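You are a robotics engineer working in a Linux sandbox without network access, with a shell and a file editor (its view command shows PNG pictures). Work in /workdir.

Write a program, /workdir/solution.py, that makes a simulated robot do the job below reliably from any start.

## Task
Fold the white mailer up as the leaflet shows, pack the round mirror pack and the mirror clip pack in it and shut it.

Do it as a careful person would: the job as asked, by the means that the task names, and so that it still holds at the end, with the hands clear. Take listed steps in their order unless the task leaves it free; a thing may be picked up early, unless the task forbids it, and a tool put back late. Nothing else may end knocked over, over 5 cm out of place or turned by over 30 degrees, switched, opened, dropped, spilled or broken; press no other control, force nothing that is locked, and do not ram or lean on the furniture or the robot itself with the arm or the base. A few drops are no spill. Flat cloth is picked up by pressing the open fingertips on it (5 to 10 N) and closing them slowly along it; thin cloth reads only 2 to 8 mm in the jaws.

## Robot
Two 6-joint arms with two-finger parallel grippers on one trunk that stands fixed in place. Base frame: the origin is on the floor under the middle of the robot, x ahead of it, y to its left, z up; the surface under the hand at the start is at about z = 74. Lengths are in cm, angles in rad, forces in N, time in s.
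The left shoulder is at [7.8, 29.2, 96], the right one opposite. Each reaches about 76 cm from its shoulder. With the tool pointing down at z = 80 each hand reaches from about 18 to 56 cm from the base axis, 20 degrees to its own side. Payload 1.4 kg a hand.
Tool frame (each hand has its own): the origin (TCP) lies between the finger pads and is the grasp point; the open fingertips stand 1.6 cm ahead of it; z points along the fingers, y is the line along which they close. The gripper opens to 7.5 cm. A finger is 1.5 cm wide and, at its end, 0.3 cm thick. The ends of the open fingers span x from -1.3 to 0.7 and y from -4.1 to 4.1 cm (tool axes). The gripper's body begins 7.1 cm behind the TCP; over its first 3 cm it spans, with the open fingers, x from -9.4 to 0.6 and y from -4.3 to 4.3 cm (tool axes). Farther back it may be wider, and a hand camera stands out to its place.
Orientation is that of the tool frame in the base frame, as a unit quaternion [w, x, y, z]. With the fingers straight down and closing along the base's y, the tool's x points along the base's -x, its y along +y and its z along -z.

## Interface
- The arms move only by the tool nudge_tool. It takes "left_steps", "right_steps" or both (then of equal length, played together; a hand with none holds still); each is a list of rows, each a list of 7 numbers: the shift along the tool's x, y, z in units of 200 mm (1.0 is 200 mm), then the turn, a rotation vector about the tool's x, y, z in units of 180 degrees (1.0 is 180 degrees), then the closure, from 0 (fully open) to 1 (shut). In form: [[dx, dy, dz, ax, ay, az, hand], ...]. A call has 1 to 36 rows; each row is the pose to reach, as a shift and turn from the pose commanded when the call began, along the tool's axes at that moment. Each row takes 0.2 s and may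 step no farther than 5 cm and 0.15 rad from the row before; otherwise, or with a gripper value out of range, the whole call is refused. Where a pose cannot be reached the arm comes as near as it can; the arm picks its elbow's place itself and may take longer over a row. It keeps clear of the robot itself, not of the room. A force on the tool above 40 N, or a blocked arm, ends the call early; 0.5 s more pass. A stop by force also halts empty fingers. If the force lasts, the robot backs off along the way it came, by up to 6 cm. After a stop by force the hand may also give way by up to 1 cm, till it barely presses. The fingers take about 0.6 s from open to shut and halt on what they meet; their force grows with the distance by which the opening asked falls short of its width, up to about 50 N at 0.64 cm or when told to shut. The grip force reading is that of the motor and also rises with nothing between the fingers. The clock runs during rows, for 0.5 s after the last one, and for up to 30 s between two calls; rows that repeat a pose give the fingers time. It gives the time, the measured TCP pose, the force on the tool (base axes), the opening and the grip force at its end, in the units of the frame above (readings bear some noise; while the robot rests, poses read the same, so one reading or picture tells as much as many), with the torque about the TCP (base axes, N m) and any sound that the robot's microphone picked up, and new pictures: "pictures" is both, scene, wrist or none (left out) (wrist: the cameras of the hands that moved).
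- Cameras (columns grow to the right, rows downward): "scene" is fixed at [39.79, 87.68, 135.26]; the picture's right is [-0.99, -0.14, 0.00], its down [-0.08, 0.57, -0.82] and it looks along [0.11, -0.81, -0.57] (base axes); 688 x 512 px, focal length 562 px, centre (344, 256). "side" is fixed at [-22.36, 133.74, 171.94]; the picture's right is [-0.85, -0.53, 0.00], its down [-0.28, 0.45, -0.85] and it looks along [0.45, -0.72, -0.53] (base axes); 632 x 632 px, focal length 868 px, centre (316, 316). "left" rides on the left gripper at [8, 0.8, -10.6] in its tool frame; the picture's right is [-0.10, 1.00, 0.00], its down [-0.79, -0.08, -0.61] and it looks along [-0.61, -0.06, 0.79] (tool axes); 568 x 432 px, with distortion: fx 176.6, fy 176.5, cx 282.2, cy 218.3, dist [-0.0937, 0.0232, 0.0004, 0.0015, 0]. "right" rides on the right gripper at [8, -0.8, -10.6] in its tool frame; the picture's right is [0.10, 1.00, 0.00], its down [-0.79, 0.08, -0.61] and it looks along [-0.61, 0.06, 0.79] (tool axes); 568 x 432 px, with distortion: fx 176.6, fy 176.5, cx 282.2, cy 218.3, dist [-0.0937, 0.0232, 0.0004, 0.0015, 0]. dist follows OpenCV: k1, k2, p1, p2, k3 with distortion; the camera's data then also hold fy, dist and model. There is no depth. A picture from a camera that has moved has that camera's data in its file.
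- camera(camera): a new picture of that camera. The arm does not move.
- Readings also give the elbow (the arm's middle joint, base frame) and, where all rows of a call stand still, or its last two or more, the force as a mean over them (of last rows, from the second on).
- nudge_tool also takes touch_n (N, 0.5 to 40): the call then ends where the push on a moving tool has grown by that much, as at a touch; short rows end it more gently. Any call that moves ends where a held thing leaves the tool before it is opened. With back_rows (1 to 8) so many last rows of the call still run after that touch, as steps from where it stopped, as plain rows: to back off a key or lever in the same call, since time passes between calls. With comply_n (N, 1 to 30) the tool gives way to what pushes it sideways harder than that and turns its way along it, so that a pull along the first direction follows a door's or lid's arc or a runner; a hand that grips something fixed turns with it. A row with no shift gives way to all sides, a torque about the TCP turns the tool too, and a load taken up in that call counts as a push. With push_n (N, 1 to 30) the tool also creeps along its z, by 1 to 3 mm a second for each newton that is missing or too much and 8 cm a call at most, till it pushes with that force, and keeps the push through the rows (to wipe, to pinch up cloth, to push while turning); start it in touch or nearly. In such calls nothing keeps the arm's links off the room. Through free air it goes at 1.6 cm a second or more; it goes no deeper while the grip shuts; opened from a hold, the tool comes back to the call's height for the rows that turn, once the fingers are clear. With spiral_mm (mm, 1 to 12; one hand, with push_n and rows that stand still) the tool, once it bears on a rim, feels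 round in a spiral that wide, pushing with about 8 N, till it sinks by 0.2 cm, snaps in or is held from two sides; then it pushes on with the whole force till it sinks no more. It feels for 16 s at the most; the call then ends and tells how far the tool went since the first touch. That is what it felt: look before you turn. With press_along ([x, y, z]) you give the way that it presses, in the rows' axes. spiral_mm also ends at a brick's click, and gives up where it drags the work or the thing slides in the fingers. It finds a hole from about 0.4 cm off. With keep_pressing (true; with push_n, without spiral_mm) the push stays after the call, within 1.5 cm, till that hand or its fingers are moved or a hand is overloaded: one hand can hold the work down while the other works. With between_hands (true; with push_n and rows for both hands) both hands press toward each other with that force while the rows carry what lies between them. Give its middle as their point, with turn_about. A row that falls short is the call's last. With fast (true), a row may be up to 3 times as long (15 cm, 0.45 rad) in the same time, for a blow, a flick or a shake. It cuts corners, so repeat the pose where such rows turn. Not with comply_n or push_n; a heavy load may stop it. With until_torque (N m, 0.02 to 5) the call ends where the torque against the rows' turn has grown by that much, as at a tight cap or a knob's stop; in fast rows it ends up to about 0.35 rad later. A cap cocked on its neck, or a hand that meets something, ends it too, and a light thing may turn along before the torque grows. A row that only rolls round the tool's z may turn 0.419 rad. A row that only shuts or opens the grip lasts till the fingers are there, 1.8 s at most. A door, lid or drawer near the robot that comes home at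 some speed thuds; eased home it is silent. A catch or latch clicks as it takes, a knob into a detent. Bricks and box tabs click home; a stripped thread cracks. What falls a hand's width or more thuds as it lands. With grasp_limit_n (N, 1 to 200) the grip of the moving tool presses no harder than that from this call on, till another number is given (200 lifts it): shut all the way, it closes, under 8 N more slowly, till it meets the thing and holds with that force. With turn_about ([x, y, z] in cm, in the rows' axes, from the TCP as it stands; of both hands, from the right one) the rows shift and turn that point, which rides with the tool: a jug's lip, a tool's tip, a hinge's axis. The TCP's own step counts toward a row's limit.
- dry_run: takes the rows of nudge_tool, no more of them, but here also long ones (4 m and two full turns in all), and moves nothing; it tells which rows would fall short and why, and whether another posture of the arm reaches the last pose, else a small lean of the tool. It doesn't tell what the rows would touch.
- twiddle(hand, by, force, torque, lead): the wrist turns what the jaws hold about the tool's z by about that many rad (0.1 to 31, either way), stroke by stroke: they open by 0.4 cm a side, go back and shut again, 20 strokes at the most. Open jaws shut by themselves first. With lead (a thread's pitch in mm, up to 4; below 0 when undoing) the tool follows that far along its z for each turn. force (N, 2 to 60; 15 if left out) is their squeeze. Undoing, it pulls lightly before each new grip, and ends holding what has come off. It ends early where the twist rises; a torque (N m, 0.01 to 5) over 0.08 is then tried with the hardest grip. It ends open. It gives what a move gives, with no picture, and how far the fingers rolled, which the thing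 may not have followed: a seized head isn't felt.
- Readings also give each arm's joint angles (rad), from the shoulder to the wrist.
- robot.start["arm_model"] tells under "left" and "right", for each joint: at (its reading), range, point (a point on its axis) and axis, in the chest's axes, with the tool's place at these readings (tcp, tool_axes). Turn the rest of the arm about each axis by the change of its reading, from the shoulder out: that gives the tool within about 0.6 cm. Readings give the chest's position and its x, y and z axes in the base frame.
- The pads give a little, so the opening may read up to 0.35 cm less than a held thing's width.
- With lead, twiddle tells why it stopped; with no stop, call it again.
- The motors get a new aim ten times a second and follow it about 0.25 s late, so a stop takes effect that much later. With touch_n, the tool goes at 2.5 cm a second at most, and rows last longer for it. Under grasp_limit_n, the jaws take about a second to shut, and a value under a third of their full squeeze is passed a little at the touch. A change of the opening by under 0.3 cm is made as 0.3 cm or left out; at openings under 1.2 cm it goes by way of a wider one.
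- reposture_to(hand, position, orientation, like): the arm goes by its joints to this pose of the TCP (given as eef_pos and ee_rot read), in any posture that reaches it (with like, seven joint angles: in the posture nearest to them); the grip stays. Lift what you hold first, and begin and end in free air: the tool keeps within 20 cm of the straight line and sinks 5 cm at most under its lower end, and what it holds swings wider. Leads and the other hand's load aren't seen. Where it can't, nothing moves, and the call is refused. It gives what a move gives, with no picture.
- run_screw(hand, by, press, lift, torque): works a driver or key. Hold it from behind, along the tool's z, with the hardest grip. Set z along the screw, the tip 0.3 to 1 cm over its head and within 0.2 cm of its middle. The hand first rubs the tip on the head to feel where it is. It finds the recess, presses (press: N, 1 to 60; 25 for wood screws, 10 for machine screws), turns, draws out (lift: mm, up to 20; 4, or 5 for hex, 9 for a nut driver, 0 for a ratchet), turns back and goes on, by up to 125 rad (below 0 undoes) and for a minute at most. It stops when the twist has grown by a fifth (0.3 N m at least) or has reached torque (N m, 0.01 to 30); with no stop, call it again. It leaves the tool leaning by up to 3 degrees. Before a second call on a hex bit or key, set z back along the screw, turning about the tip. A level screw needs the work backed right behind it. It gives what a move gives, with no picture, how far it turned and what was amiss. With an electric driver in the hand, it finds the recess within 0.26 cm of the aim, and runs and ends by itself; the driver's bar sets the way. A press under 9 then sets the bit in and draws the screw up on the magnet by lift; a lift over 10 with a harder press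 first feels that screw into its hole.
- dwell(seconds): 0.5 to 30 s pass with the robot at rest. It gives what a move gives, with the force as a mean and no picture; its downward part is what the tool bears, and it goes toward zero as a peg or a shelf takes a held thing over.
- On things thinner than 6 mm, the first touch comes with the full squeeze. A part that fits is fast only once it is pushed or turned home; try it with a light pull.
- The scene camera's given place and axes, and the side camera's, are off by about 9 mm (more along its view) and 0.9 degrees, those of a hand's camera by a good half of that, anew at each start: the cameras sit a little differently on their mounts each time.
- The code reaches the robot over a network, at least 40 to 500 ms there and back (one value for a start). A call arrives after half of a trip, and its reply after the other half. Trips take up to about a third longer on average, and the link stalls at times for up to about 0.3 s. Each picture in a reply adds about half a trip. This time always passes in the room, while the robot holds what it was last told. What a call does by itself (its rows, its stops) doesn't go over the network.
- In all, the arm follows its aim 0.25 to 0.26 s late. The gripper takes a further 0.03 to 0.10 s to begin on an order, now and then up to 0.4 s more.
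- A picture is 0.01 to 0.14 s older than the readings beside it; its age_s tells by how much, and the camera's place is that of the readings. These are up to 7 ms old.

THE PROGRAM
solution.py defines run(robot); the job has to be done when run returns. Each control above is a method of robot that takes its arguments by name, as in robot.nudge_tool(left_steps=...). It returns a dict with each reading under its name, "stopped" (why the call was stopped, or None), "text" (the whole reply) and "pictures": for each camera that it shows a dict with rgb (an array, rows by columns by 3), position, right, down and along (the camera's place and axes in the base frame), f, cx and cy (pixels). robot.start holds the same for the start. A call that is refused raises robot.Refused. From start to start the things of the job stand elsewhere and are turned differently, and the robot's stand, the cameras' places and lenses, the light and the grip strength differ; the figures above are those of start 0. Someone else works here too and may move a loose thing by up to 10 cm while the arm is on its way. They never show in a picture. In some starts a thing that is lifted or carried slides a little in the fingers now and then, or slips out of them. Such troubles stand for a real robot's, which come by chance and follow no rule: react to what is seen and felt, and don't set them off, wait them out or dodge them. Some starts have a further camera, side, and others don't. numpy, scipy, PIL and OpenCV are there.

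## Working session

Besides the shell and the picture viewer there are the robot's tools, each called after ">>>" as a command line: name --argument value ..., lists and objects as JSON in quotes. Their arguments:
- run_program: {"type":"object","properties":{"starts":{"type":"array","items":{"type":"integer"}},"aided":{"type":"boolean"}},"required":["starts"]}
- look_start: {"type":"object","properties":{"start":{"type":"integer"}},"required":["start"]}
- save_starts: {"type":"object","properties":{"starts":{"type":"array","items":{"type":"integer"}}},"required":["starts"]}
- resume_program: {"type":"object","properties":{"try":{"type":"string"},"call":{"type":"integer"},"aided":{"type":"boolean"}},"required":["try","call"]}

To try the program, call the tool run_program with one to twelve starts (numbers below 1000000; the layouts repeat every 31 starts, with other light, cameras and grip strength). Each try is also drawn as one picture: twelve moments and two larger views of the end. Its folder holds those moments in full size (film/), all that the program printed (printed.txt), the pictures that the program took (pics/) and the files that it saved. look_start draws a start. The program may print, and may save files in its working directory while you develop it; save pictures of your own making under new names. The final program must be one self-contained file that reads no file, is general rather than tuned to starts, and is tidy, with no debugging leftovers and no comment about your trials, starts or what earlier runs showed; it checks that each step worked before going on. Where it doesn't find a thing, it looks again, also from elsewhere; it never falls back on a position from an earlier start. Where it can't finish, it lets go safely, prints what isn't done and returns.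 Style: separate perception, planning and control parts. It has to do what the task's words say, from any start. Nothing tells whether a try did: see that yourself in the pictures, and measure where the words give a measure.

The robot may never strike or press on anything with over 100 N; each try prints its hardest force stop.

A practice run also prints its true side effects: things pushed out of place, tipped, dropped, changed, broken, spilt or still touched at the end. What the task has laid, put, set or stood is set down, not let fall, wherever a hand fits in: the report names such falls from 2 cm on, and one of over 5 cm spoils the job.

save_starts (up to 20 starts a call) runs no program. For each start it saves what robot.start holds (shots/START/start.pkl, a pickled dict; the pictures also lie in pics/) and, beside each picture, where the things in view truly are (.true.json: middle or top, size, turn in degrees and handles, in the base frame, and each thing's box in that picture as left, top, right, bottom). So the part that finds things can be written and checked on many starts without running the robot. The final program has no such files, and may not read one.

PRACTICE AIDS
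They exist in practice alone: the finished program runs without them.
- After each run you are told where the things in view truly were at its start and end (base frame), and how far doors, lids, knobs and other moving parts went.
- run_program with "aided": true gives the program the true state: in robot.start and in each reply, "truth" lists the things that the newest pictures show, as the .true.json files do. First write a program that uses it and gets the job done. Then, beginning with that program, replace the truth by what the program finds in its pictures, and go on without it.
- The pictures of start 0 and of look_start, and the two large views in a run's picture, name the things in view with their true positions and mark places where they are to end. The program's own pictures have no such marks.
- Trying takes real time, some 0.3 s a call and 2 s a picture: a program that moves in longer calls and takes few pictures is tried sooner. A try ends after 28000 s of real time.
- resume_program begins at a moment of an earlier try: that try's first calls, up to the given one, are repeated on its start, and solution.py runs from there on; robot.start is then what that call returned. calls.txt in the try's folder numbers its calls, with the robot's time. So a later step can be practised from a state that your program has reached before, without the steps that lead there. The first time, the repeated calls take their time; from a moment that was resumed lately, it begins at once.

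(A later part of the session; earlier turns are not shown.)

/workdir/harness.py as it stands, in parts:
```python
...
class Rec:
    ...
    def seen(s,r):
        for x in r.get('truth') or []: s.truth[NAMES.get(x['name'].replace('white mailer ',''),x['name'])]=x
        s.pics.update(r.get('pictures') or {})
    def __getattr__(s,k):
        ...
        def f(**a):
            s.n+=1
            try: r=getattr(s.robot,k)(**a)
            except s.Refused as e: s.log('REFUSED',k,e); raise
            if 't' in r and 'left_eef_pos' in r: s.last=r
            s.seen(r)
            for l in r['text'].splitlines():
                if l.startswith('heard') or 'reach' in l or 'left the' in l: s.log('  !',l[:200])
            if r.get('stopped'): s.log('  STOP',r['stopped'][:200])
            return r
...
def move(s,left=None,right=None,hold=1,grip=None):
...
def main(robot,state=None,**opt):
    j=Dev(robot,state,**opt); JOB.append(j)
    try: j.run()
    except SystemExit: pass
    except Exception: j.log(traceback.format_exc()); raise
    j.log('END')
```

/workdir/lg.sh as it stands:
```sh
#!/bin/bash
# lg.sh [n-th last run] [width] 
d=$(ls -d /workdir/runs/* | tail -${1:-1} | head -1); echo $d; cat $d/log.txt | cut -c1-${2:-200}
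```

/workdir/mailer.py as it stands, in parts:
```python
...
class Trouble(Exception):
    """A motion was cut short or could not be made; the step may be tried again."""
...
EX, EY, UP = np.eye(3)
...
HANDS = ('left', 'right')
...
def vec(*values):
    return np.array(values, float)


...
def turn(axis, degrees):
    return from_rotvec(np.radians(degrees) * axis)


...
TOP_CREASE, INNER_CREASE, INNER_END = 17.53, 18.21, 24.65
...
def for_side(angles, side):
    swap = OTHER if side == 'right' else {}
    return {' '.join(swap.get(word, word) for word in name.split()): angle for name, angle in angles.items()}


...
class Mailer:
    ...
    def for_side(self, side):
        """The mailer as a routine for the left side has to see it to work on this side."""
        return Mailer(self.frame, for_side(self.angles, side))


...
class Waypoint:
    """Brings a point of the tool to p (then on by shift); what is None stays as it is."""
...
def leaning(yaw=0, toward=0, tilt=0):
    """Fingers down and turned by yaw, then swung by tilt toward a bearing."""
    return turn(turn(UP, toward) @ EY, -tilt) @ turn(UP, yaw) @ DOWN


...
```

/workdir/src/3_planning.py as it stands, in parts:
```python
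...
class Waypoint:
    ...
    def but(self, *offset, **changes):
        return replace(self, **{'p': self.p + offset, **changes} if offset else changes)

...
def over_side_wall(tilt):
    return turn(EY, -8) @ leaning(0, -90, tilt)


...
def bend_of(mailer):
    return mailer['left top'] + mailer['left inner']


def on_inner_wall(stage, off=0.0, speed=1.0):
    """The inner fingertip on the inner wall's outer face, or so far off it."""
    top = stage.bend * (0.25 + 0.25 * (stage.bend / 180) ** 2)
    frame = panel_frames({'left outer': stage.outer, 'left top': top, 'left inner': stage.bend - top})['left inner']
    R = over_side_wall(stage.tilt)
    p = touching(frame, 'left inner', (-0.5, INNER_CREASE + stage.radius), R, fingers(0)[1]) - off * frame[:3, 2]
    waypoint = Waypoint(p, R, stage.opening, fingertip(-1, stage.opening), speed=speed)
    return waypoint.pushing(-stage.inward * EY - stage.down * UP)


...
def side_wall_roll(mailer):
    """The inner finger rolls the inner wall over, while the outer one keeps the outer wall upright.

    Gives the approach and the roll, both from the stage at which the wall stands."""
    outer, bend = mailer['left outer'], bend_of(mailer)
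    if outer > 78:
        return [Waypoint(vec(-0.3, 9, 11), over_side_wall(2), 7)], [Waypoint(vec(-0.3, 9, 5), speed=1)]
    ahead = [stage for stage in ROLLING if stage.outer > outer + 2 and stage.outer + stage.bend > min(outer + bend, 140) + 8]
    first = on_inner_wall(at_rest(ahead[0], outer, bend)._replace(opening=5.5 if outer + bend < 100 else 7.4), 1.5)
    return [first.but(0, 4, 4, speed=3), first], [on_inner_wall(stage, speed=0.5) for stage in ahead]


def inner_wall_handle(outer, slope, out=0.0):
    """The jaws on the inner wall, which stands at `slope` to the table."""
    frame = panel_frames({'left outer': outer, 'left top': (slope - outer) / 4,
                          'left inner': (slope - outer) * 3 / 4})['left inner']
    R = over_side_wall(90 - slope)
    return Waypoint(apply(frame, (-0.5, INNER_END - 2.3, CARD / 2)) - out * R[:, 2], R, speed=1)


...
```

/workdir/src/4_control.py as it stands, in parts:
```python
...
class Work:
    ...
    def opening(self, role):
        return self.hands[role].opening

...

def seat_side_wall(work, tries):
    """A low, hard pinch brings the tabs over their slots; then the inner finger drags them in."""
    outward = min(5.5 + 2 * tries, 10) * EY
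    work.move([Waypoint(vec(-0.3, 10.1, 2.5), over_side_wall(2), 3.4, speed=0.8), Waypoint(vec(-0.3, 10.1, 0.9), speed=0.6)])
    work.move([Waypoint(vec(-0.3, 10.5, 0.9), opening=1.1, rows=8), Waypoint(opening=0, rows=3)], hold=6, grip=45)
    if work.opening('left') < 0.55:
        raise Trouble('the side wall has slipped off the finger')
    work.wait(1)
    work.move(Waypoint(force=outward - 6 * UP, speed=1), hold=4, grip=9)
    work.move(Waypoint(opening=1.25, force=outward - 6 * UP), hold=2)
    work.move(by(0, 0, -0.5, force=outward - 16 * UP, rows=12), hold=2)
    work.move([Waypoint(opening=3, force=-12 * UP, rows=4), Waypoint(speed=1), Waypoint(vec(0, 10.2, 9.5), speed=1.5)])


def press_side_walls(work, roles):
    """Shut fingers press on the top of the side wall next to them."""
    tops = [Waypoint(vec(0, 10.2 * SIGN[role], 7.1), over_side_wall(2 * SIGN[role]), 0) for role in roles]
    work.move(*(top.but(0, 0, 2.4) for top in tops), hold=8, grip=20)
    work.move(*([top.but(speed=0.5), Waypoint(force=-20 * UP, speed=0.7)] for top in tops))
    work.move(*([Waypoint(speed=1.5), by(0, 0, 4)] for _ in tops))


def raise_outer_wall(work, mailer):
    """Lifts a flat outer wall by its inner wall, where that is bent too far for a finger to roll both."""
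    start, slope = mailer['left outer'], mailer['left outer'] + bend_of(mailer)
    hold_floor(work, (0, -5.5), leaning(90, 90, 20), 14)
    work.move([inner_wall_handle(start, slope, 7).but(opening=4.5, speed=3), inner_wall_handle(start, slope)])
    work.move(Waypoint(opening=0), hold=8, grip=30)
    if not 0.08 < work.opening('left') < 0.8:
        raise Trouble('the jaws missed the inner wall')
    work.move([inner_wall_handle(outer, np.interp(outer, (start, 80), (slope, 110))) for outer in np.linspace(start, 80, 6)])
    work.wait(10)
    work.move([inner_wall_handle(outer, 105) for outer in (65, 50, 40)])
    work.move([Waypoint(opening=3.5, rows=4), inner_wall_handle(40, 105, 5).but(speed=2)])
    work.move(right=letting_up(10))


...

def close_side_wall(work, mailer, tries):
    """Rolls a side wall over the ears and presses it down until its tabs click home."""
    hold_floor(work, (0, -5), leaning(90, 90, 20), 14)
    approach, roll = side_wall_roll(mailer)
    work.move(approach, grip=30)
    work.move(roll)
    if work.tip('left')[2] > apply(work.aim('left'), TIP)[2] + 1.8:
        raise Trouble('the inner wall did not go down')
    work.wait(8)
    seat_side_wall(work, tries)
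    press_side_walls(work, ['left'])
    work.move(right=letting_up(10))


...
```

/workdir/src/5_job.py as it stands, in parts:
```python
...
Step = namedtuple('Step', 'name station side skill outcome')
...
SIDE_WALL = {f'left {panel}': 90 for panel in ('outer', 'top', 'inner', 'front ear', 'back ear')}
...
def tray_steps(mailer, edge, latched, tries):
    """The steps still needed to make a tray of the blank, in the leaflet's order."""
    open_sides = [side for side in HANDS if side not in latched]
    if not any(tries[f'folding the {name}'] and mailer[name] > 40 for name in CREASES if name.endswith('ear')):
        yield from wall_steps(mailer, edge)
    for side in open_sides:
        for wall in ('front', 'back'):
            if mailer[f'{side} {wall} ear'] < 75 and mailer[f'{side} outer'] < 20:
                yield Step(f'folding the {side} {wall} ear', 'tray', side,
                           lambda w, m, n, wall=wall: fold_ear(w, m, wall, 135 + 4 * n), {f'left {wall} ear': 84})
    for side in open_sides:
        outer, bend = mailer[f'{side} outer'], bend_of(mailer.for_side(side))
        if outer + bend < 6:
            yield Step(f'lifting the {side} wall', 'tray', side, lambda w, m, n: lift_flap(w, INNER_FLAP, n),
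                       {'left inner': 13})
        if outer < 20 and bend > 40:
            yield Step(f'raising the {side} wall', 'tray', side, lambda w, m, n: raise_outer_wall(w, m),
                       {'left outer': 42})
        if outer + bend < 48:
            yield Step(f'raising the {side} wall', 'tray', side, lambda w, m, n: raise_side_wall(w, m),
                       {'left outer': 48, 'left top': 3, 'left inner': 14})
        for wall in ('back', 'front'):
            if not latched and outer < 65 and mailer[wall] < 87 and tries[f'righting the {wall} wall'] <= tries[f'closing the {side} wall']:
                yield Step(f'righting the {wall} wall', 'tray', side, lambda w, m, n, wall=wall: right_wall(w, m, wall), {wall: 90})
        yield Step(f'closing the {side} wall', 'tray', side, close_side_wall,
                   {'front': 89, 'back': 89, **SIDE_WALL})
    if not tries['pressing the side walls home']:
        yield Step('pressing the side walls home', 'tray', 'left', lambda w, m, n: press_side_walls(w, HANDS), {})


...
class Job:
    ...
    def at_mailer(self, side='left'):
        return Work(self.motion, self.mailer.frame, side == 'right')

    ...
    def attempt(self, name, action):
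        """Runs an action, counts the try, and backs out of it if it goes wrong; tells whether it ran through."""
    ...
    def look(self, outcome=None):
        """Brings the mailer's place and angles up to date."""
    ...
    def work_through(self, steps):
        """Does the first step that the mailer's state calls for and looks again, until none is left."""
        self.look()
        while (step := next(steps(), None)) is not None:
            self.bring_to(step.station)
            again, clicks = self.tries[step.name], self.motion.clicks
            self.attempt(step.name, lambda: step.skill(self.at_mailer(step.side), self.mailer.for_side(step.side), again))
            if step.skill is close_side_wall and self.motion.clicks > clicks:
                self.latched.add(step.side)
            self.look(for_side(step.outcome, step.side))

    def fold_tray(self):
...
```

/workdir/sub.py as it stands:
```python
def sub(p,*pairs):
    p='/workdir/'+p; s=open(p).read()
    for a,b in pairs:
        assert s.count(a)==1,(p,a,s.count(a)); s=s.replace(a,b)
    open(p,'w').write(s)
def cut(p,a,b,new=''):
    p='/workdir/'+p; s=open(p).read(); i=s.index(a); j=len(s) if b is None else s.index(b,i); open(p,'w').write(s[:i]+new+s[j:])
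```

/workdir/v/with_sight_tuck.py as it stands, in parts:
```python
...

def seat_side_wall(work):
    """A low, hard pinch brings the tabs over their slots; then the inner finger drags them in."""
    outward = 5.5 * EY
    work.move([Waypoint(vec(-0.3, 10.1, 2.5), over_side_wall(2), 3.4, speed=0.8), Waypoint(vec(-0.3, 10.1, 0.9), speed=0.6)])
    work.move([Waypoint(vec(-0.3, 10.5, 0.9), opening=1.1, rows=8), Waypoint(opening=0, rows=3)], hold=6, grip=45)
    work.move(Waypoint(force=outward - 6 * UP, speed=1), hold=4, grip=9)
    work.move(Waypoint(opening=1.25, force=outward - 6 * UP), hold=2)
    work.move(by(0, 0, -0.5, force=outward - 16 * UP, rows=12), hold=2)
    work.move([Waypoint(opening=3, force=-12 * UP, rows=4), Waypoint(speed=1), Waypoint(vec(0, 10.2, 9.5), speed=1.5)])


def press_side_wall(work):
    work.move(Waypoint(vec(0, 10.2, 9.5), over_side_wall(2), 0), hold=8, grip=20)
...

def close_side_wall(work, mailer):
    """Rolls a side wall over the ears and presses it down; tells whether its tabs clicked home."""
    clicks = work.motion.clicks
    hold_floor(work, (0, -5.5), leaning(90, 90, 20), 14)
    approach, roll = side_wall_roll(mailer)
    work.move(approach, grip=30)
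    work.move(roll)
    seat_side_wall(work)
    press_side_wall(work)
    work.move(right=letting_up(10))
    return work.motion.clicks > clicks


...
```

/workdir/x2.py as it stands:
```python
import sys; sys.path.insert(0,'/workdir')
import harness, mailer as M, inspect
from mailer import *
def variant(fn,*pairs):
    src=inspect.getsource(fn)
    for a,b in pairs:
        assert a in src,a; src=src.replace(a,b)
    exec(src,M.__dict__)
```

View /workdir/v/m.png

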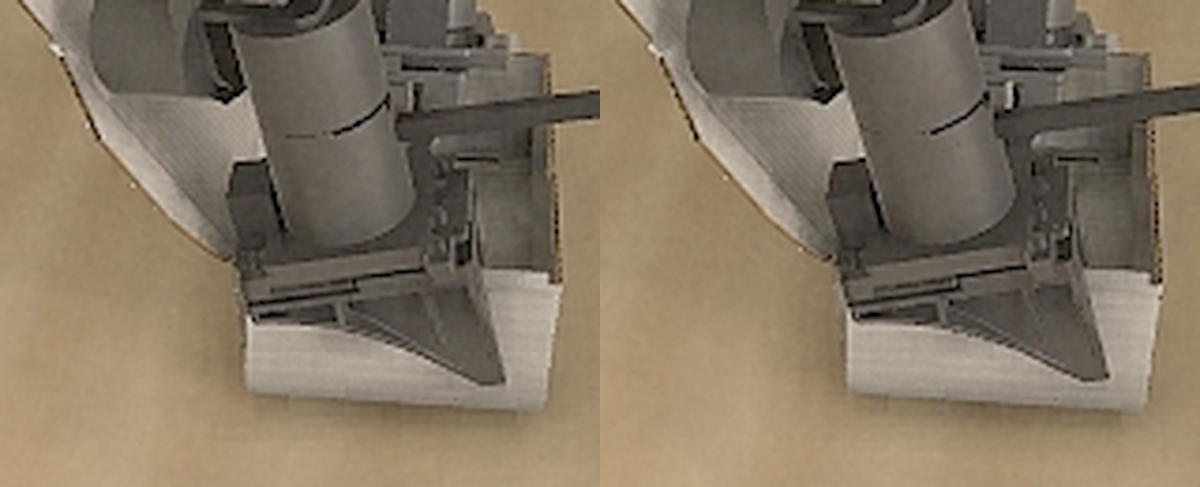

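```bash
cd /workdir && cat > solution.py <<'E'
import sys; sys.path.insert(0,'/workdir')
import harness, mailer as M
from x2 import *
variant(M.seat_side_wall,('vec(-0.3,','vec(-3,'),('vec(0, 10.2','vec(-3, 10.2'),('speed=1.5)])','speed=1.5)]); raise SystemExit'))
variant(M.on_inner_wall,('(-0.5, INNER','(-3, INNER'))
def run(robot): harness.main(robot,'/workdir/runs/116_start0/m336.pkl',steps=1,verbose='closing',deep=('side','scene'),split=4,no_look=True,skip=True)
E
```

```text
(no output)
```

>>> resume_program --try "116_start0" --call 336 --aided true

```text
start 0: the program ran to its end; ended at 1043 s after 41 calls; force stops 0; side effects: mailer is still touched; picture: runs/120_start0/film.png
truly, at the start (base frame, cm): white mailer middle [41.4, 7.1, 74.1], turned -116.0 degrees; round mirror pack middle [49.8, 44.1, 75.0], turned -132.0 degrees; white mailer inside top [41.8, 7.0, 74.3], turned -116.0 degrees; mirror clip pack middle [52.3, -24.6, 75.0], turned 171.0 degrees; white mailer right wall top middle [33.5, -8.9, 74.1], turned to 0.0 degrees (shut 90.0, open 0.0); white mailer right inner wall middle [31.9, -12.2, 74.1], turned to 0.0 degrees (shut 90.0, open 0.0); white mailer right outer wall middle [35.1, -5.6, 74.1], turned to 0.0 degrees (shut 90.0, open 0.0); white mailer right front ear middle [26.6, -0.6, 74.1], turned to -0.0 degrees (shut 90.0, open 0.0); white mailer right back ear middle [44.3, -9.3, 74.1], turned to 0.0 degrees (shut 90.0, open 0.0); white mailer front wall middle [32.5, 11.6, 74.1], turned to 0.0 degrees (shut 90.0, open 0.0); white mailer left front ear middle [38.5, 23.6, 74.1], turned to -0.0 degrees (shut 90.0, open 0.0); white mailer back wall middle [50.4, 2.7, 74.1], turned to -0.0 degrees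 (shut 90.0, open 0.0); white mailer right lid wing middle [53.9, -12.7, 74.1], turned to 0.0 degrees (shut 90.0, open 0.0); white mailer left outer wall middle [47.7, 19.9, 74.1], turned to 0.0 degrees (shut 90.0, open 0.0); white mailer left wall top middle [49.3, 23.2, 74.1], turned to 0.0 degrees (shut 90.0, open 0.0); white mailer lid middle [59.2, -1.7, 74.1], turned to 0.0 degrees (shut 90.0, open 0.0)
truly, at the end (base frame, cm): white mailer middle [40.9, 0.1, 74.1], turned -89.0 degrees; round mirror pack middle [41.7, 43.8, 75.0], turned -109.0 degrees; white mailer inside top [41.3, 0.1, 74.3], turned -89.0 degrees; mirror clip pack middle [37.2, -42.9, 75.0], turned -158.0 degrees; white mailer left wall top middle [40.6, 10.6, 81.0], turned to 70.9 degrees (shut 90.0, open 0.0); white mailer right back ear middle [45.1, -10.7, 77.6], turned to 81.9 degrees (shut 90.0, open 0.0); white mailer right front ear middle [37.4, -10.9, 77.5], turned to 82.7 degrees (shut 90.0, open 0.0); white mailer left front ear middle [36.9, 10.5, 77.5], turned to 89.6 degrees (shut 90.0, open 0.0); white mailer left inner wall middle [40.6, 10.2, 77.8], turned to 108.2 degrees (shut 90.0, open 0.0); white mailer left outer wall middle [40.6, 10.9, 77.5], turned to 89.9 degrees (shut 90.0, open 0.0); white mailer right outer wall middle [41.2, -14.1, 74.2], turned to 0.1 degrees (shut 90.0, open 0.0); white mailer back wall middle [47.8, 0.3, 77.5], turned to 85.3 degrees (shut 90.0, open 0.0); white mailer front wall middle [34.1, -0.1, 77.5], turned to 88.2 degrees (shut 90.0, open 0.0); white mailer left back ear middle [44.6, 10.7, 77.6], turned to 89.6 degrees (shut 90.0, open 0.0); white mailer right wall top middle [41.3, -17.8, 74.2], turned to 0.1 degrees (shut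 90.0, open 0.0); white mailer left lid wing middle [51.0, 12.5, 86.7], turned to 16.5 degrees (shut 90.0, open 0.0)
truly, parts that move: white mailer right wall top turns from 90 (shut) to 0 (open) degrees: 0 at the start, 0 to 0.1 on the way, 0.1 at the end; white mailer right inner wall turns from 90 (shut) to 0 (open) degrees: 0 at the start, -0.1 to 0 on the way, -0.1 at the end; white mailer right outer wall turns from 90 (shut) to 0 (open) degrees: 0 at the start, 0 to 0.1 on the way, 0.1 at the end; white mailer right front ear turns from 90 (shut) to 0 (open) degrees: -0 at the start, -0 to 82.7 on the way, 82.7 at the end; white mailer right back ear turns from 90 (shut) to 0 (open) degrees: 0 at the start, 0 to 82 on the way, 81.9 at the end; white mailer front wall turns from 90 (shut) to 0 (open) degrees: 0 at the start, 0 to 88.4 on the way, 88.2 at the end; white mailer left front ear turns from 90 (shut) to 0 (open) degrees: -0 at the start, -0 to 90 on the way, 89.6 at the end; white mailer back wall turns from 90 (shut) to 0 (open) degrees: -0 at the start, -0 to 86.4 on the way, 85.3 at the end
```

```bash
cd /workdir && ./lg.sh 1 200
```

```text
/workdir/runs/120_start0
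[336 978] == closing the left wall 1
[339 986]     . r [-0.3 -5.   0.2] err [-0.3 -0.   0.2] F [-0.  0. 18.] o 0.0 >>  
[342 990]     . l [-2.5 16.2  6.1] err [ 0.2  0.2 -0.1] F [ 1. -0.  3.] o 7.39 (r [-0.3 -5.1  0.2] [-3. -1. 20.] ) >>  
[345 995]     . l [-3.3  9.7  5.6] err [-0.5 -0.5 -0.5] F [-4.  2.  2.] o 6.22 (r [-0.3 -5.1  0.2] [-2. -1. 18.] ) >>  b=85 lfe=88 lbe=87 lo=68 lt=44
[348 998]     . l [-3.3  8.7  5.1] err [-0.5 -0.2 -0.6] F [-5.  3.  2.] o 5.1 (r [-0.3 -5.1  0.2] [-2. -1. 19.] ) >>  lfe=90 lbe=89 lo=88
[351 1002]     . l [-3.2  8.6  3.8] err [-0.3  0.3 -0.4] F [-4.  5.  3.] o 4.65 (r [-0.3 -5.1  0.2] [-1. -1. 19.] ) >>  lbe=90 lo=90 lt=52 li=77
[354 1004]     . l [-3.2  9.1  2.9] err [-0.2  0.2 -0. ] F [-4.  4.  3.] o 3.58 (r [-0.3 -5.1  0.2] [-1.  0. 19.] ) >>  lfe=89 lbe=89 lo=88 lt=59 li=89
[357 1007]     . l [-3.1  9.7  2.5] err [-0.2 -0.1 -0.1] F [-5.  4.  2.] o 2.24 (r [-0.3 -5.1  0.2] [-0. -2. 20.] ) >>  lo=89 lt=65 li=100
[361 1019]     . l [-2.9  9.6  1.2] err [ 0.1 -0.5  0.3] F [ 1. -0.  3.] o 3.36 (r [-0.3 -5.1  0.2] [-1. -1. 19.] ) >>  lt=64 li=98
[364 1024]     . l [-2.7 10.5  1. ] err [ 0.3 -0.   0.1] F [ 4. -3. -1.] o 0.87 (r [-0.3 -5.1  0.2] [-1. -1. 18.] ) >>  lo=90 lt=69 li=111
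[368 1030]     . l [-2.9 10.9  0.9] err [ 0.1  0.4 -0. ] F [ 0. -9. 10.] o 0.87 (r [-0.2 -5.1  0.2] [-0. -0. 18.] ) >>  
[371 1032]     . l [-3.  11.2  0.7] err [ 0.   0.7 -0.2] rot [ 2. -0.  0.] F [-0. -8.  7.] o 1.34 (r [-0.2 -5.1  0.2] [-1. -1. 19.] ) >>  lt=71 li=109
[374 1037]     . l [-3.2 11.3  0.2] err [-0.2  0.8 -0.2] rot [2. 0. 0.] F [-1. -6. 19.] o 1.34 (r [-0.2 -5.1  0.2] [-1.  0. 18.] ) >>  li=108
[377 1042]     . l [-3.  10.   9.6] err [-0.  -0.2  0.1] F [ 0.  1. -3.] o 2.97 (r [-0.2 -5.1  0.2] [-1. -1. 19.] ) >>  lt=71
[377 1042] END
```

```bash
cd /workdir && cat > solution.py <<'E'
import sys; sys.path.insert(0,'/workdir')
import harness, mailer as M
from x2 import *
def seat(work,tries):
    R=turn(EY,12)@leaning(0,-90,2); x=-5.3; out=5.5*EY
    work.move([Waypoint(vec(x,10.1,3),R,3.4,speed=0.8,force=-2*EX),Waypoint(vec(x,10.1,2.0),speed=0.6)])
    work.move([Waypoint(vec(x,10.5,2.0),opening=1.1,rows=8), Waypoint(opening=0, rows=3)], hold=6, grip=45)
    work.move(Waypoint(force=out, speed=1), hold=4, grip=9)
    work.move(Waypoint(opening=1.25, force=out), hold=2)
    for z in (1.6,1.2,0.9):
        work.move([Waypoint(vec(x,10.5,z),speed=0.3,force=out-6*UP)])
    work.move([Waypoint(force=out-14*UP,speed=0.7)])
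    work.move([Waypoint(force=out-22*UP,speed=0.7)])
    work.move([Waypoint(opening=3,speed=1),Waypoint(vec(-3,10.2,9.5),speed=1.5)])
    raise SystemExit
M.seat_side_wall=seat
variant(M.on_inner_wall,('(-0.5, INNER','(-4, INNER'))
def run(robot): harness.main(robot,'/workdir/runs/116_start0/m336.pkl',steps=1,verbose='closing',deep=('side','scene'),no_look=True,skip=True)
E
```

```text
(no output)
```

>>> resume_program --try "116_start0" --call 336 --aided true

```text
start 0: the program ran to its end; ended at 1042 s after 40 calls; force stops 0; side effects: mailer is still touched; picture: runs/121_start0/film.png
truly, at the start (base frame, cm): white mailer middle [41.4, 7.1, 74.1], turned -116.0 degrees; round mirror pack middle [49.8, 44.1, 75.0], turned -132.0 degrees; white mailer inside top [41.8, 7.0, 74.3], turned -116.0 degrees; mirror clip pack middle [52.3, -24.6, 75.0], turned 171.0 degrees; white mailer right wall top middle [33.5, -8.9, 74.1], turned to 0.0 degrees (shut 90.0, open 0.0); white mailer right inner wall middle [31.9, -12.2, 74.1], turned to 0.0 degrees (shut 90.0, open 0.0); white mailer right outer wall middle [35.1, -5.6, 74.1], turned to 0.0 degrees (shut 90.0, open 0.0); white mailer right front ear middle [26.6, -0.6, 74.1], turned to -0.0 degrees (shut 90.0, open 0.0); white mailer right back ear middle [44.3, -9.3, 74.1], turned to 0.0 degrees (shut 90.0, open 0.0); white mailer front wall middle [32.5, 11.6, 74.1], turned to 0.0 degrees (shut 90.0, open 0.0); white mailer left front ear middle [38.5, 23.6, 74.1], turned to -0.0 degrees (shut 90.0, open 0.0); white mailer back wall middle [50.4, 2.7, 74.1], turned to -0.0 degrees (shut 90.0, open 0.0); white mailer right lid wing middle [53.9, -12.7, 74.1], turned to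 0.0 degrees (shut 90.0, open 0.0); white mailer left outer wall middle [47.7, 19.9, 74.1], turned to 0.0 degrees (shut 90.0, open 0.0); white mailer left wall top middle [49.3, 23.2, 74.1], turned to 0.0 degrees (shut 90.0, open 0.0); white mailer lid middle [59.2, -1.7, 74.1], turned to 0.0 degrees (shut 90.0, open 0.0)
truly, at the end (base frame, cm): white mailer middle [41.0, 0.3, 74.1], turned -90.0 degrees; round mirror pack middle [41.7, 43.8, 75.0], turned -109.0 degrees; white mailer inside top [41.4, 0.4, 74.3], turned -90.0 degrees; mirror clip pack middle [37.2, -42.9, 75.0], turned -158.0 degrees; white mailer left wall top middle [40.9, 10.9, 80.9], turned to 88.8 degrees (shut 90.0, open 0.0); white mailer right back ear middle [44.9, -10.5, 77.5], turned to 81.9 degrees (shut 90.0, open 0.0); white mailer right front ear middle [37.3, -10.6, 77.5], turned to 82.7 degrees (shut 90.0, open 0.0); white mailer left front ear middle [37.2, 10.8, 77.5], turned to 89.6 degrees (shut 90.0, open 0.0); white mailer left inner wall middle [40.9, 10.5, 77.6], turned to 90.6 degrees (shut 90.0, open 0.0); white mailer left outer wall middle [40.9, 11.2, 77.5], turned to 89.6 degrees (shut 90.0, open 0.0); white mailer right outer wall middle [41.1, -13.8, 74.2], turned to 0.2 degrees (shut 90.0, open 0.0); white mailer back wall middle [47.8, 0.4, 77.5], turned to 87.9 degrees (shut 90.0, open 0.0); white mailer front wall middle [34.2, 0.3, 77.5], turned to 88.2 degrees (shut 90.0, open 0.0); white mailer left back ear middle [44.7, 10.9, 77.5], turned to 89.6 degrees (shut 90.0, open 0.0); white mailer right wall top middle [41.1, -17.5, 74.2], turned to 0.1 degrees (shut 90.0, open 0.0); white mailer left lid wing middle [50.7, 12.5, 86.8], turned to 16.5 degrees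 (shut 90.0, open 0.0)
truly, parts that move: white mailer right wall top turns from 90 (shut) to 0 (open) degrees: 0 at the start, 0 to 0.1 on the way, 0.1 at the end; white mailer right inner wall turns from 90 (shut) to 0 (open) degrees: 0 at the start, -0.1 to 0 on the way, -0.1 at the end; white mailer right outer wall turns from 90 (shut) to 0 (open) degrees: 0 at the start, 0 to 0.2 on the way, 0.2 at the end; white mailer right front ear turns from 90 (shut) to 0 (open) degrees: -0 at the start, -0 to 82.7 on the way, 82.7 at the end; white mailer right back ear turns from 90 (shut) to 0 (open) degrees: 0 at the start, 0 to 82 on the way, 81.9 at the end; white mailer front wall turns from 90 (shut) to 0 (open) degrees: 0 at the start, 0 to 88.4 on the way, 88.2 at the end; white mailer left front ear turns from 90 (shut) to 0 (open) degrees: -0 at the start, -0 to 89.9 on the way, 89.6 at the end; white mailer back wall turns from 90 (shut) to 0 (open) degrees: -0 at the start, -0 to 87.9 on the way, 87.9 at the end
```

```bash
cd /workdir && ./lg.sh 1 200
```

```text
/workdir/runs/121_start0
[336 978] == closing the left wall 1
[339 985]     . r [-0.3 -5.   0.2] err [-0.3 -0.   0.2] F [ 2.  1. 18.] o 0.0 >>  
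[342 990]     . l [-3.6 16.2  6.2] err [ 0.1  0.1 -0.1] F [ 1. -0.  3.] o 7.39 (r [-0.3 -5.   0.2] [ 0.  0. 20.] ) >>  
[345 998]     . l [-4.1  9.8  2.6] err [-0.1 -0.1  0.1] F [-5.  4.  3.] o 2.13 (r [-0.3 -5.   0.2] [ 1.  1. 19.] ) >>  b=85 lfe=90 lbe=90 lo=89 lt=66 li=100
[349 1010]     . l [-5.5 10.   1.9] err [-0.2 -0.1 -0.1] F [-4.  1.  3.] o 3.5 (r [-0.3 -5.1  0.2] [ 1.  1. 19.] ) >>  lt=63 li=98
[352 1015]     . l [-5.3 10.6  1.8] err [-0.   0.1 -0.2] F [ 5. -5.  0.] o 0.87 (r [-0.3 -5.1  0.2] [ 0.  1. 18.] ) >>  lo=90 lt=72 li=108
[355 1018]     . l [-5.3 10.8  1.8] err [-0.   0.3 -0.2] F [ 2. -7. -1.] o 0.9 (r [-0.3 -5.1  0.2] [ 0.  0. 18.] ) >>  
[358 1022]     . l [-5.3 11.2  1.9] err [ 0.   0.7 -0.1] F [ 2. -6. -3.] o 1.2 (r [-0.2 -5.   0.2] [-0.  1. 18.] ) >> (40.3 0.1 0.4) lt=71 li=109
[361 1025]     . l [-5.3 11.2  1.3] err [ 0.   0.7 -0.3] F [-1. -5.  7.] o 1.2 (r [-0.2 -5.   0.2] [ 1.  0. 18.] ) >>  lt=72 li=108
[364 1028]     . l [-5.3 11.2  1.3] err [0.  0.7 0.1] F [-2. -4. 10.] o 1.2 (r [-0.2 -5.   0.2] [ 0. -0. 19.] ) >>  lt=75 li=105
[367 1030]     . l [-5.2 11.2  1.2] err [0.1 0.7 0.3] F [-1. -5. 10.] o 1.2 (r [-0.2 -5.   0.2] [ 0.  0. 19.] ) >>  lt=80 li=100
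[370 1033]     . l [-5.1 11.2  1. ] err [0.2 0.7 0.1] F [-6. -3. 18.] o 1.2 (r [-0.2 -5.   0.2] [ 1.  1. 19.] ) >>  b=88 lt=81 li=100
[373 1036]     . l [-4.9 11.2  0.7] err [ 0.4  0.7 -0.2] rot [ 2. -1. -1.] F [-8. -4. 25.] o 1.2 (r [-0.2 -4.9  0.2] [ 0.  1. 18.] ) >>  lo=90 lt=89 li=91
[376 1040]     . l [-2.9 10.1  9.6] err [ 0.1 -0.1  0.1] F [-0. -0. -3.] o 3.02 (r [-0.2 -5.   0.2] [ 0. -0. 20.] ) >>  lo=90 li=91
[376 1040] END
```

```bash
cd /workdir && grep -h -B3 -A1 "heard" runs/1[01]*/log.txt | grep -v STOP | grep -v '! stopped' | cut -c1-190 | grep -A3 -B3 ">>" | grep -A1 -B2 heard | head -90; cat notes*.md 2>/dev/null | grep -i -n "click\|latch" | head
```

```text
[355 946]   ! heard: click, click
[371 985]    (41.0 0.2 -3.1) l=-34 rfe=90 rbe=90 ro=90 rt=90 ri=90 
--
[425 1116]     . l [-0.  10.4  1.3] err [ 0.3 -0.1  0.4] F [ 7. -6.  0.] o 0.9 >>  ro=90 rt=72 ri=108
[430 1122]     . l [-0.2 11.   1. ] err [0.1 0.5 0.1] F [-1. -5. 11.] o 0.9 >>  rt=73 ri=107
[431 1126]   ! heard: click, click
[434 1126]     . l [-0.3 11.2  0.4] err [-0.   0.7 -0.5] F [ 1. -5.  7.] o 1.33 >>  rt=81 ri=99
--
[289 743] == closing the left wall 
[300 791]   ! heard: click, click
--
[370 979]   ! heard: click, click
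[381 1004]    (40.3 -0.5 0.2) rbe=90 ro=90 rt=90 ri=90 
--
[337 830]     . l [-0.2 10.4  1.3] err [ 0.1 -0.1  0.4] F [ 5. -4.  0.] o 0.87 (r [-0.4 -5.2  0. ] [ 0.  1. 22.] ) >>  b=84 lw=14 lo=90 lt=70 li=110
[341 834]     . l [-0.4 10.9  1.1] err [-0.1  0.4  0.2] F [-0. -7. 10.] o 0.87 (r [-0.4 -5.2  0. ] [-0.  0. 22.] ) >>  
[342 835]   ! heard: click, click
[344 835]     . l [-0.5 11.   0.3] err [-0.2  0.5 -0.6] F [ 0. -6.  7.] o 1.34 (r [-0.4 -5.2  0. ] [ 1.  2. 22.] ) >>  lw=9 lt=81 li=100
--
[265 778]    (40.0 1.2 0.4) f=89 
--
[362 967]   ! heard: click, click
[375 993]    (40.5 -0.4 -0.2) rbe=90 ro=90 rt=90 ri=90 
--
[367 983]     . l [-0.2 10.   9.6] err [-0.2 -0.2  0.1] F [-2.  2. -3.] o 2.97 (r [-0.2 -5.2  0.2] [-0. -0. 20.] ) >>  lw=16 li=102 l=-31
[370 988]     . l [-0.2  9.9  9.8] err [-0.2 -0.3  0.3] F [-1.  1. -2.] o 0.0 (r [-0.2 -5.2  0.2] [-0.  1. 20.] ) >>  
[371 993]   ! heard: click, click
[373 993]     . l [-1.5  9.4  3.8] err [-1.5 -0.8 -3.3] rot [-1.  3.  0.] F [ 1. -3.  7.] o 0.0 (r [-0.2 -5.2  0.2] [ 1.  0. 21.] ) >>  b=87 lt=80 li=99
```

```bash
cd /workdir && python - <<'E'
from sub import sub
sub('harness.py',("            s.seen(r)\n            for l in","            s.seen(r); open('raw.txt','a').write(f'--- {s.n} {k}\\n'+r['text'][:900]+'\\n')\n            for l in"))
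E
sed -i 's/    work.move(\[Waypoint(opening=3,speed=1),Waypoint(vec(-3,10.2,9.5),speed=1.5)\])/&\n    M.press_side_walls(work,["left"])/' solution.py; cat solution.py | tail -8
```

```text
    work.move([Waypoint(force=out-14*UP,speed=0.7)])
    work.move([Waypoint(force=out-22*UP,speed=0.7)])
    work.move([Waypoint(opening=3,speed=1),Waypoint(vec(-3,10.2,9.5),speed=1.5)])
    M.press_side_walls(work,["left"])
    raise SystemExit
M.seat_side_wall=seat
variant(M.on_inner_wall,('(-0.5, INNER','(-4, INNER'))
def run(robot): harness.main(robot,'/workdir/runs/116_start0/m336.pkl',steps=1,verbose='closing',deep=('side','scene'),no_look=True,skip=True)
```

>>> resume_program --try "116_start0" --call 336 --aided true

```text
start 0: the program ran to its end; ended at 1054 s after 49 calls; force stops 0; side effects: mailer is still touched; picture: runs/122_start0/film.png
truly, at the start (base frame, cm): white mailer middle [41.4, 7.1, 74.1], turned -116.0 degrees; round mirror pack middle [49.8, 44.1, 75.0], turned -132.0 degrees; white mailer inside top [41.8, 7.0, 74.3], turned -116.0 degrees; mirror clip pack middle [52.3, -24.6, 75.0], turned 171.0 degrees; white mailer right wall top middle [33.5, -8.9, 74.1], turned to 0.0 degrees (shut 90.0, open 0.0); white mailer right inner wall middle [31.9, -12.2, 74.1], turned to 0.0 degrees (shut 90.0, open 0.0); white mailer right outer wall middle [35.1, -5.6, 74.1], turned to 0.0 degrees (shut 90.0, open 0.0); white mailer right front ear middle [26.6, -0.6, 74.1], turned to -0.0 degrees (shut 90.0, open 0.0); white mailer right back ear middle [44.3, -9.3, 74.1], turned to 0.0 degrees (shut 90.0, open 0.0); white mailer front wall middle [32.5, 11.6, 74.1], turned to 0.0 degrees (shut 90.0, open 0.0); white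 mailer left front ear middle [38.5, 23.6, 74.1], turned to -0.0 degrees (shut 90.0, open 0.0); white mailer back wall middle [50.4, 2.7, 74.1], turned to -0.0 degrees (shut 90.0, open 0.0); white mailer right lid wing middle [53.9, -12.7, 74.1], turned to 0.0 degrees (shut 90.0, open 0.0); white mailer left outer wall middle [47.7, 19.9, 74.1], turned to 0.0 degrees (shut 90.0, open 0.0); white mailer left wall top middle [49.3, 23.2, 74.1], turned to 0.0 degrees (shut 90.0, open 0.0); white mailer lid middle [59.2, -1.7, 74.1], turned to 0.0 degrees (shut 90.0, open 0.0)
truly, at the end (base frame, cm): white mailer middle [41.0, 0.3, 74.1], turned -89.0 degrees; round mirror pack middle [41.7, 43.8, 75.0], turned -109.0 degrees; white mailer inside top [41.4, 0.3, 74.3], turned -89.0 degrees; mirror clip pack middle [37.2, -42.9, 75.0], turned -158.0 degrees; white mailer left wall top middle [40.9, 10.8, 80.8], turned to 93.7 degrees (shut 90.0, open 0.0); white mailer right back ear middle [44.9, -10.6, 77.5], turned to 81.9 degrees (shut 90.0, open 0.0); white mailer right front ear middle [37.3, -10.6, 77.5], turned to 82.7 degrees (shut 90.0, open 0.0); white mailer right outer wall middle [41.1, -13.9, 74.2], turned to 0.2 degrees (shut 90.0, open 0.0); white mailer back wall middle [47.7, 0.4, 77.5], turned to 87.9 degrees (shut 90.0, open 0.0); white mailer front wall middle [34.2, 0.2, 77.5], turned to 88.3 degrees (shut 90.0, open 0.0); white mailer left inner wall middle [40.9, 10.4, 77.5], turned to 85.7 degrees (shut 90.0, open 0.0); white mailer left outer wall middle [40.9, 11.1, 77.5], turned to 89.6 degrees (shut 90.0, open 0.0); white mailer left front ear middle [37.1, 10.8, 77.5], turned to 89.6 degrees (shut 90.0, open 0.0); white mailer left back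 ear middle [44.6, 10.8, 77.5], turned to 89.6 degrees (shut 90.0, open 0.0); white mailer left lid wing middle [50.7, 12.5, 86.8], turned to 16.5 degrees (shut 90.0, open 0.0); white mailer right wall top middle [41.2, -17.6, 74.2], turned to 0.1 degrees (shut 90.0, open 0.0)
truly, parts that move: white mailer right wall top turns from 90 (shut) to 0 (open) degrees: 0 at the start, 0 to 0.1 on the way, 0.1 at the end; white mailer right inner wall turns from 90 (shut) to 0 (open) degrees: 0 at the start, -0.1 to 0 on the way, -0.1 at the end; white mailer right outer wall turns from 90 (shut) to 0 (open) degrees: 0 at the start, 0 to 0.2 on the way, 0.2 at the end; white mailer right front ear turns from 90 (shut) to 0 (open) degrees: -0 at the start, -0 to 82.7 on the way, 82.7 at the end; white mailer right back ear turns from 90 (shut) to 0 (open) degrees: 0 at the start, 0 to 82 on the way, 81.9 at the end; white mailer front wall turns from 90 (shut) to 0 (open) degrees: 0 at the start, 0 to 88.4 on the way, 88.3 at the end; white mailer left front ear turns from 90 (shut) to 0 (open) degrees: -0 at the start, -0 to 89.9 on the way, 89.6 at the end; white mailer back wall turns from 90 (shut) to 0 (open) degrees: -0 at the start, -0 to 87.9 on the way, 87.9 at the end
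```

```bash
cd /workdir && ./lg.sh 1 200 | tail -16; d=$(ls -d runs/* | tail -1); grep -i -n "click\|heard\|sound" $d/raw.txt; sed -n '/--- 365/,/--- 368/p' $d/raw.txt | cut -c1-200
```

```text
[345 998]     . l [-4.1  9.7  2.6] err [-0.2 -0.1  0. ] F [-6.  4.  2.] o 2.21 (r [-0.3 -5.   0.2] [ 0.  1. 19.] ) >>  b=85 lfe=90 lbe=90 lo=89 lt=65 li=99
[349 1010]     . l [-5.5 10.   1.9] err [-0.2 -0.1 -0.1] F [-4. -0.  2.] o 3.5 (r [-0.2 -5.   0.2] [ 1.  1. 18.] ) >>  lt=62 li=98
[352 1016]     . l [-5.3 10.5  2. ] err [-0.  0. -0.] F [ 3. -4. -3.] o 0.87 (r [-0.2 -5.   0.2] [ 1. -0. 19.] ) >>  lo=90 lt=69 li=111
[355 1018]     . l [-5.3 10.8  1.9] err [-0.   0.3 -0.1] F [ 3. -7. -4.] o 0.9 (r [-0.2 -5.   0.2] [ 1.  0. 20.] ) >>  
[358 1022]     . l [-5.3 11.2  2. ] err [ 0.   0.7 -0. ] F [ 5. -9. -3.] o 1.29 (r [-0.2 -5.   0.2] [-1.  1. 17.] ) >> (40.3 -0.0 0.4) 
[361 1025]     . l [-5.2 11.2  1.3] err [ 0.1  0.7 -0.3] F [-2. -5.  8.] o 1.29 (r [-0.2 -5.   0.2] [ 0. -0. 18.] ) >>  lt=72 li=108
[364 1027]     . l [-5.2 11.2  1.2] err [0.1 0.7 0. ] F [-2. -4.  9.] o 1.29 (r [-0.2 -5.   0.2] [-0.  1. 18.] ) >>  lt=76 li=104
[367 1030]     . l [-5.2 11.2  1.2] err [0.1 0.7 0.3] F [-2. -5. 11.] o 1.29 (r [-0.2 -5.   0.2] [-1.  0. 18.] ) >>  lt=79 li=102
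[368 1032]   ! heard: click, click
[370 1032]     . l [-5.  11.1  1. ] err [0.3 0.6 0.1] F [-7. -4. 19.] o 1.29 (r [-0.2 -5.   0.2] [-0.  0. 18.] ) >>  b=88 lt=81 li=100
[373 1035]     . l [-4.9 11.2  0.7] err [ 0.4  0.7 -0.2] rot [ 2. -2. -1.] F [-8. -4. 26.] o 1.29 (r [-0.2 -5.   0.2] [-1. -0. 18.] ) >>  lo=90 lt=89 li=92
[376 1040]     . l [-2.9 10.   9.7] err [ 0.1 -0.2  0.2] F [-1. -1. -3.] o 3.11 (r [-0.2 -5.   0.2] [-1. -0. 20.] ) >>  lo=90 l=-30
[379 1044]     . l [ 0.1 10.1  9.5] err [ 0.1 -0.1  0. ] F [ 6. -3. -0.] o 0.0 (r [-0.2 -5.   0.2] [-1.  0. 19.] ) >>  
[382 1050]     . l [-0.2 10.2  6.6] err [-0.2 -0.  -0.5] F [ 2. -1. 22.] o 0.0 (r [-0.2 -5.   0.2] [-0.  0. 18.] ) >>  lt=95 li=86
[385 1053]     . l [ 0.2 10.  11.4] err [ 0.2 -0.2  0.3] F [ 0. -0. -2.] o 0.0 (r [-0.2 -5.   0.2] [-1. -1. 19.] ) >>  lt=94
[385 1053] END
300:heard: click, click
--- 365 nudge_tool
t: 1029.7
left_eef_pos: [35.57, 11.07, 76.6]
left_ee_rot: [-0.098, -0.016, 0.995, 0.008]
left_wrist_force: [-2.2, -5.0, 10.6]
left_ft_torque: [-0.08, -0.57, -0.01]
left_opening: 1.29
left_grasp_force: 3.0
left_joint angles: [0.473, 0.859, 0.0, 1.536, 0.927, 1.492, 0.497]
left_elbow: [25.6, 19.99, 113.2]
right_eef_pos: [40.89, -5.61, 75.9]
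right_ee_rot: [-0.126, 0.708, -0.682, -0.132]
right_wrist_force: [-1.0, 0.0, 17.6]
right_ft_torque: [-0.01, 0.07, -0.01]
right_opening: 0.0
right_grasp_force: 8.5
right_joint angles: [0.572, 0.75, 0.0, 1.702, 0.499, 1.257, -1.005]
right_elbow: [22.79, -19.2, 115.29]
left joints allow a turn about the tool's z of: [2.618, -1.571]
chest position: [-0.05, -0.02, 95.99]
chest axes: [[1.0, 0.0, 0.0004], [0.0, 1.0, 0.0001], [-0.0004, -0.0001, 1.0]]
--- 366 camera
taken
--- 367 camera
taken
--- 368 nudge_tool
```

```bash
cd /workdir && cp -r src src_before_palm && python - <<'E'
from sub import sub,cut
cut('src/4_control.py','def seat_side_wall','def raise_outer_wall','''def seat_side_wall(work):
    """A hard pinch brings the tabs over their slots; then the gripper's body presses the wall down."""
    approach, pinch, press = side_wall_seat()
    work.move(approach)
    work.move(pinch, hold=6, grip=45)
    if work.opening('left') < 0.55:
        raise Trouble('the side wall has slipped off the finger')
    work.move(press[0].but(opening=0), hold=4, grip=9)
    work.move(press)


''')
sub('src/4_control.py',("def close_side_wall(work, mailer, tries):","def close_side_wall(work, mailer):"),
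("""    seat_side_wall(work, tries)
    press_side_walls(work, ['left'])
""","""    seat_side_wall(work)
"""))
sub('src/3_planning.py',("(-0.5, INNER_CREASE + stage.radius)","(-2, INNER_CREASE + stage.radius)"),
("""[Waypoint(vec(-0.3, 9, 11), over_side_wall(2), 7)], [Waypoint(vec(-0.3, 9, 5), speed=1)]""","""[Waypoint(vec(-2, 9, 11), over_side_wall(2), 7)], [Waypoint(vec(-2, 9, 5), speed=1)]"""),
("def inner_wall_handle",'''def side_wall_seat(force=24):
    """Astride the wall's front end, the hand leans back so that the far edge of its body comes down on the wall's top.

    Gives the approach, the pinch and the press, in which the inner finger keeps the inner wall in."""
    astride_wall, outward = Waypoint(vec(-5.2, 10.5, 2.1), turn(EY, 12) @ leaning(0, -90, 2), 3.4, speed=0.7), 5.5 * EY
    caging = astride_wall.but(opening=1.25, force=outward, speed=1)
    home = caging.but(0, 0, -1.1, force=outward - force * UP, torque=0.08 * force * EY, speed=0.7)
    return ([astride_wall.but(0, -0.4, 1), astride_wall.but(0, -0.4, 0)],
            [astride_wall.but(opening=1.1, rows=8), astride_wall.but(opening=0, rows=3)],
            [caging.but(rows=4), caging.but(0, 0, -1.1, force=outward - 5 * UP, speed=0.15), home, home.but(rows=4),
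             astride_wall.but(0, 0, -0.8, speed=1), astride_wall.but(2, -0.3, 7.5, speed=1.5)])


def inner_wall_handle'''))
sub('src/5_job.py',("""            if not latched and outer < 65 and mailer[wall] < 87 and tries[f'righting the {wall} wall'] <= tries[f'closing the {side} wall']:""",
"""            if not latched and bend < 40 and mailer[wall] < 81 and not tries[f'righting the {wall} wall']:"""),
("""'tray', side, close_side_wall,
                   {'front': 89, 'back': 89, **SIDE_WALL})
    if not tries['pressing the side walls home']:
        yield Step('pressing the side walls home', 'tray', 'left', lambda w, m, n: press_side_walls(w, HANDS), {})
""","""'tray', side, lambda w, m, n: close_side_wall(w, m),
                   {'front': 88, 'back': 88, **SIDE_WALL})
"""),
("""            self.attempt(step.name, lambda: step.skill(self.at_mailer(step.side), self.mailer.for_side(step.side), again))
            if step.skill is close_side_wall and self.motion.clicks > clicks:
                self.latched.add(step.side)
            self.look(for_side(step.outcome, step.side))
""","""            work, mailer = self.at_mailer(step.side), self.mailer.for_side(step.side)
            ran_through = self.attempt(step.name, lambda: step.skill(work, mailer, again))
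            closing = step.name.startswith('closing')
            if closing and self.motion.clicks > clicks:
                self.latched.add(step.side)
            self.look(for_side(step.outcome, step.side))
            # A click between two calls goes unheard: a wall that stays shut through a second press is fast, too.
            if closing and ran_through and is_closed(mailer) and is_closed(self.mailer.for_side(step.side)):
                self.latched.add(step.side)
"""))
sub('src/3_planning.py',("def on_inner_wall","""def is_closed(mailer):
    return mailer['left outer'] > 84 and bend_of(mailer) > 168


def on_inner_wall"""))
E
./build.sh; grep -n "on_inner_wall" src/3_planning.py | head; ./res.sh 116_start0 284 "steps=1,verbose='closing',deep=('side','scene'),no_look=True,skip=True"
```

```text
305:def on_inner_wall(stage, off=0.0, speed=1.0):
322:    first = on_inner_wall(at_rest(RAISING[0], outer, bend))
326:    up = [on_inner_wall(stage, speed=0.5 if stage.outer < 15 else 1) for stage in RAISING
328:    back = [on_inner_wall(at_rest(RAISING[0], angle, 20), speed=1.5) for angle in (85, 65, 45)]
340:    first = on_inner_wall(at_rest(ahead[0], outer, bend)._replace(opening=5.5 if outer + bend < 100 else 7.4), 1.5)
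341:    return [first.but(0, 4, 4, speed=3), first], [on_inner_wall(stage, speed=0.5) for stage in ahead]
```

>>> resume_program --try "116_start0" --call 284 --aided true

```text
start 0: the program ran to its end; ended at 841 s after 5 calls; force stops 0; side effects: none; picture: runs/123_start0/film.png
truly, at the start (base frame, cm): white mailer middle [41.4, 7.1, 74.1], turned -116.0 degrees; round mirror pack middle [49.8, 44.1, 75.0], turned -132.0 degrees; white mailer inside top [41.8, 7.0, 74.3], turned -116.0 degrees; mirror clip pack middle [52.3, -24.6, 75.0], turned 171.0 degrees; white mailer right wall top middle [33.5, -8.9, 74.1], turned to 0.0 degrees (shut 90.0, open 0.0); white mailer right inner wall middle [31.9, -12.2, 74.1], turned to 0.0 degrees (shut 90.0, open 0.0); white mailer right outer wall middle [35.1, -5.6, 74.1], turned to 0.0 degrees (shut 90.0, open 0.0); white mailer right front ear middle [26.6, -0.6, 74.1], turned to -0.0 degrees (shut 90.0, open 0.0); white mailer right back ear middle [44.3, -9.3, 74.1], turned to 0.0 degrees (shut 90.0, open 0.0); white mailer front wall middle [32.5, 11.6, 74.1], turned to 0.0 degrees (shut 90.0, open 0.0); white mailer left front ear middle [38.5, 23.6, 74.1], turned to -0.0 degrees (shut 90.0, open 0.0); white mailer back wall middle [50.4, 2.7, 74.1], turned to -0.0 degrees (shut 90.0, open 0.0); white mailer right lid wing middle [53.9, -12.7, 74.1], turned to 0.0 degrees (shut 90.0, open 0.0); white mailer left outer wall middle [47.7, 19.9, 74.1], turned to 0.0 degrees (shut 90.0, open 0.0); white mailer left wall top middle [49.3, 23.2, 74.1], turned to 0.0 degrees (shut 90.0, open 0.0); white mailer lid middle [59.2, -1.7, 74.1], turned to 0.0 degrees (shut 90.0, open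 0.0)
truly, at the end (base frame, cm): white mailer middle [40.7, 0.4, 74.1], turned -89.0 degrees; round mirror pack middle [41.7, 43.8, 75.0], turned -109.0 degrees; white mailer inside top [41.1, 0.4, 74.3], turned -89.0 degrees; mirror clip pack middle [37.2, -42.9, 75.0], turned -158.0 degrees; white mailer left inner wall middle [40.5, 19.2, 81.2], turned to 17.4 degrees (shut 90.0, open 0.0); white mailer left front ear middle [36.4, 11.2, 77.8], turned to 83.5 degrees (shut 90.0, open 0.0); white mailer left wall top middle [40.5, 17.0, 78.3], turned to 1.1 degrees (shut 90.0, open 0.0); white mailer left back ear middle [44.4, 11.4, 77.5], turned to 81.7 degrees (shut 90.0, open 0.0); white mailer left lid wing middle [50.5, 12.6, 86.8], turned to 17.4 degrees (shut 90.0, open 0.0); white mailer left outer wall middle [40.5, 14.0, 76.1], turned to 35.8 degrees (shut 90.0, open 0.0); white mailer lid middle [51.2, 0.5, 86.3], turned to -29.5 degrees (shut 90.0, open 0.0); white mailer front wall middle [33.5, 0.4, 77.4], turned to 81.1 degrees (shut 90.0, open 0.0); white mailer back wall middle [47.5, 0.5, 77.5], turned to 87.0 degrees (shut 90.0, open 0.0); white mailer right front ear middle [36.6, -10.5, 77.8], turned to 83.0 degrees (shut 90.0, open 0.0); white mailer right inner wall middle [40.9, -21.1, 74.2], turned to -0.1 degrees (shut 90.0, open 0.0); white mailer right wall top middle [40.9, -17.4, 74.2], turned to 0.2 degrees (shut 90.0, open 0.0)
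truly, parts that move: white mailer right wall top turns from 90 (shut) to 0 (open) degrees: 0 at the start, 0 to 0.4 on the way, 0.2 at the end; white mailer right inner wall turns from 90 (shut) to 0 (open) degrees: 0 at the start, -0.1 to 0 on the way, -0.1 at the end; white mailer right outer wall turns from 90 (shut) to 0 (open) degrees: 0 at the start, -0.1 to 0.1 on the way, 0 at the end; white mailer right front ear turns from 90 (shut) to 0 (open) degrees: -0 at the start, -70.5 to 139.9 on the way, 83 at the end; white mailer right back ear turns from 90 (shut) to 0 (open) degrees: 0 at the start, -73.3 to 138.7 on the way, 82.4 at the end; white mailer front wall turns from 90 (shut) to 0 (open) degrees: 0 at the start, 0 to 158.8 on the way, 81.1 at the end; white mailer left front ear turns from 90 (shut) to 0 (open) degrees: -0 at the start, -70.5 to 140.3 on the way, 83.5 at the end; white mailer back wall turns from 90 (shut) to 0 (open) degrees: -0 at the start, -0.1 to 159.6 on the way, 87 at the end
```

```bash
cd /workdir && ./lg.sh 1 200
```

```text
/workdir/runs/123_start0
[284 826] == righting the back wall 
[289 841] END
```

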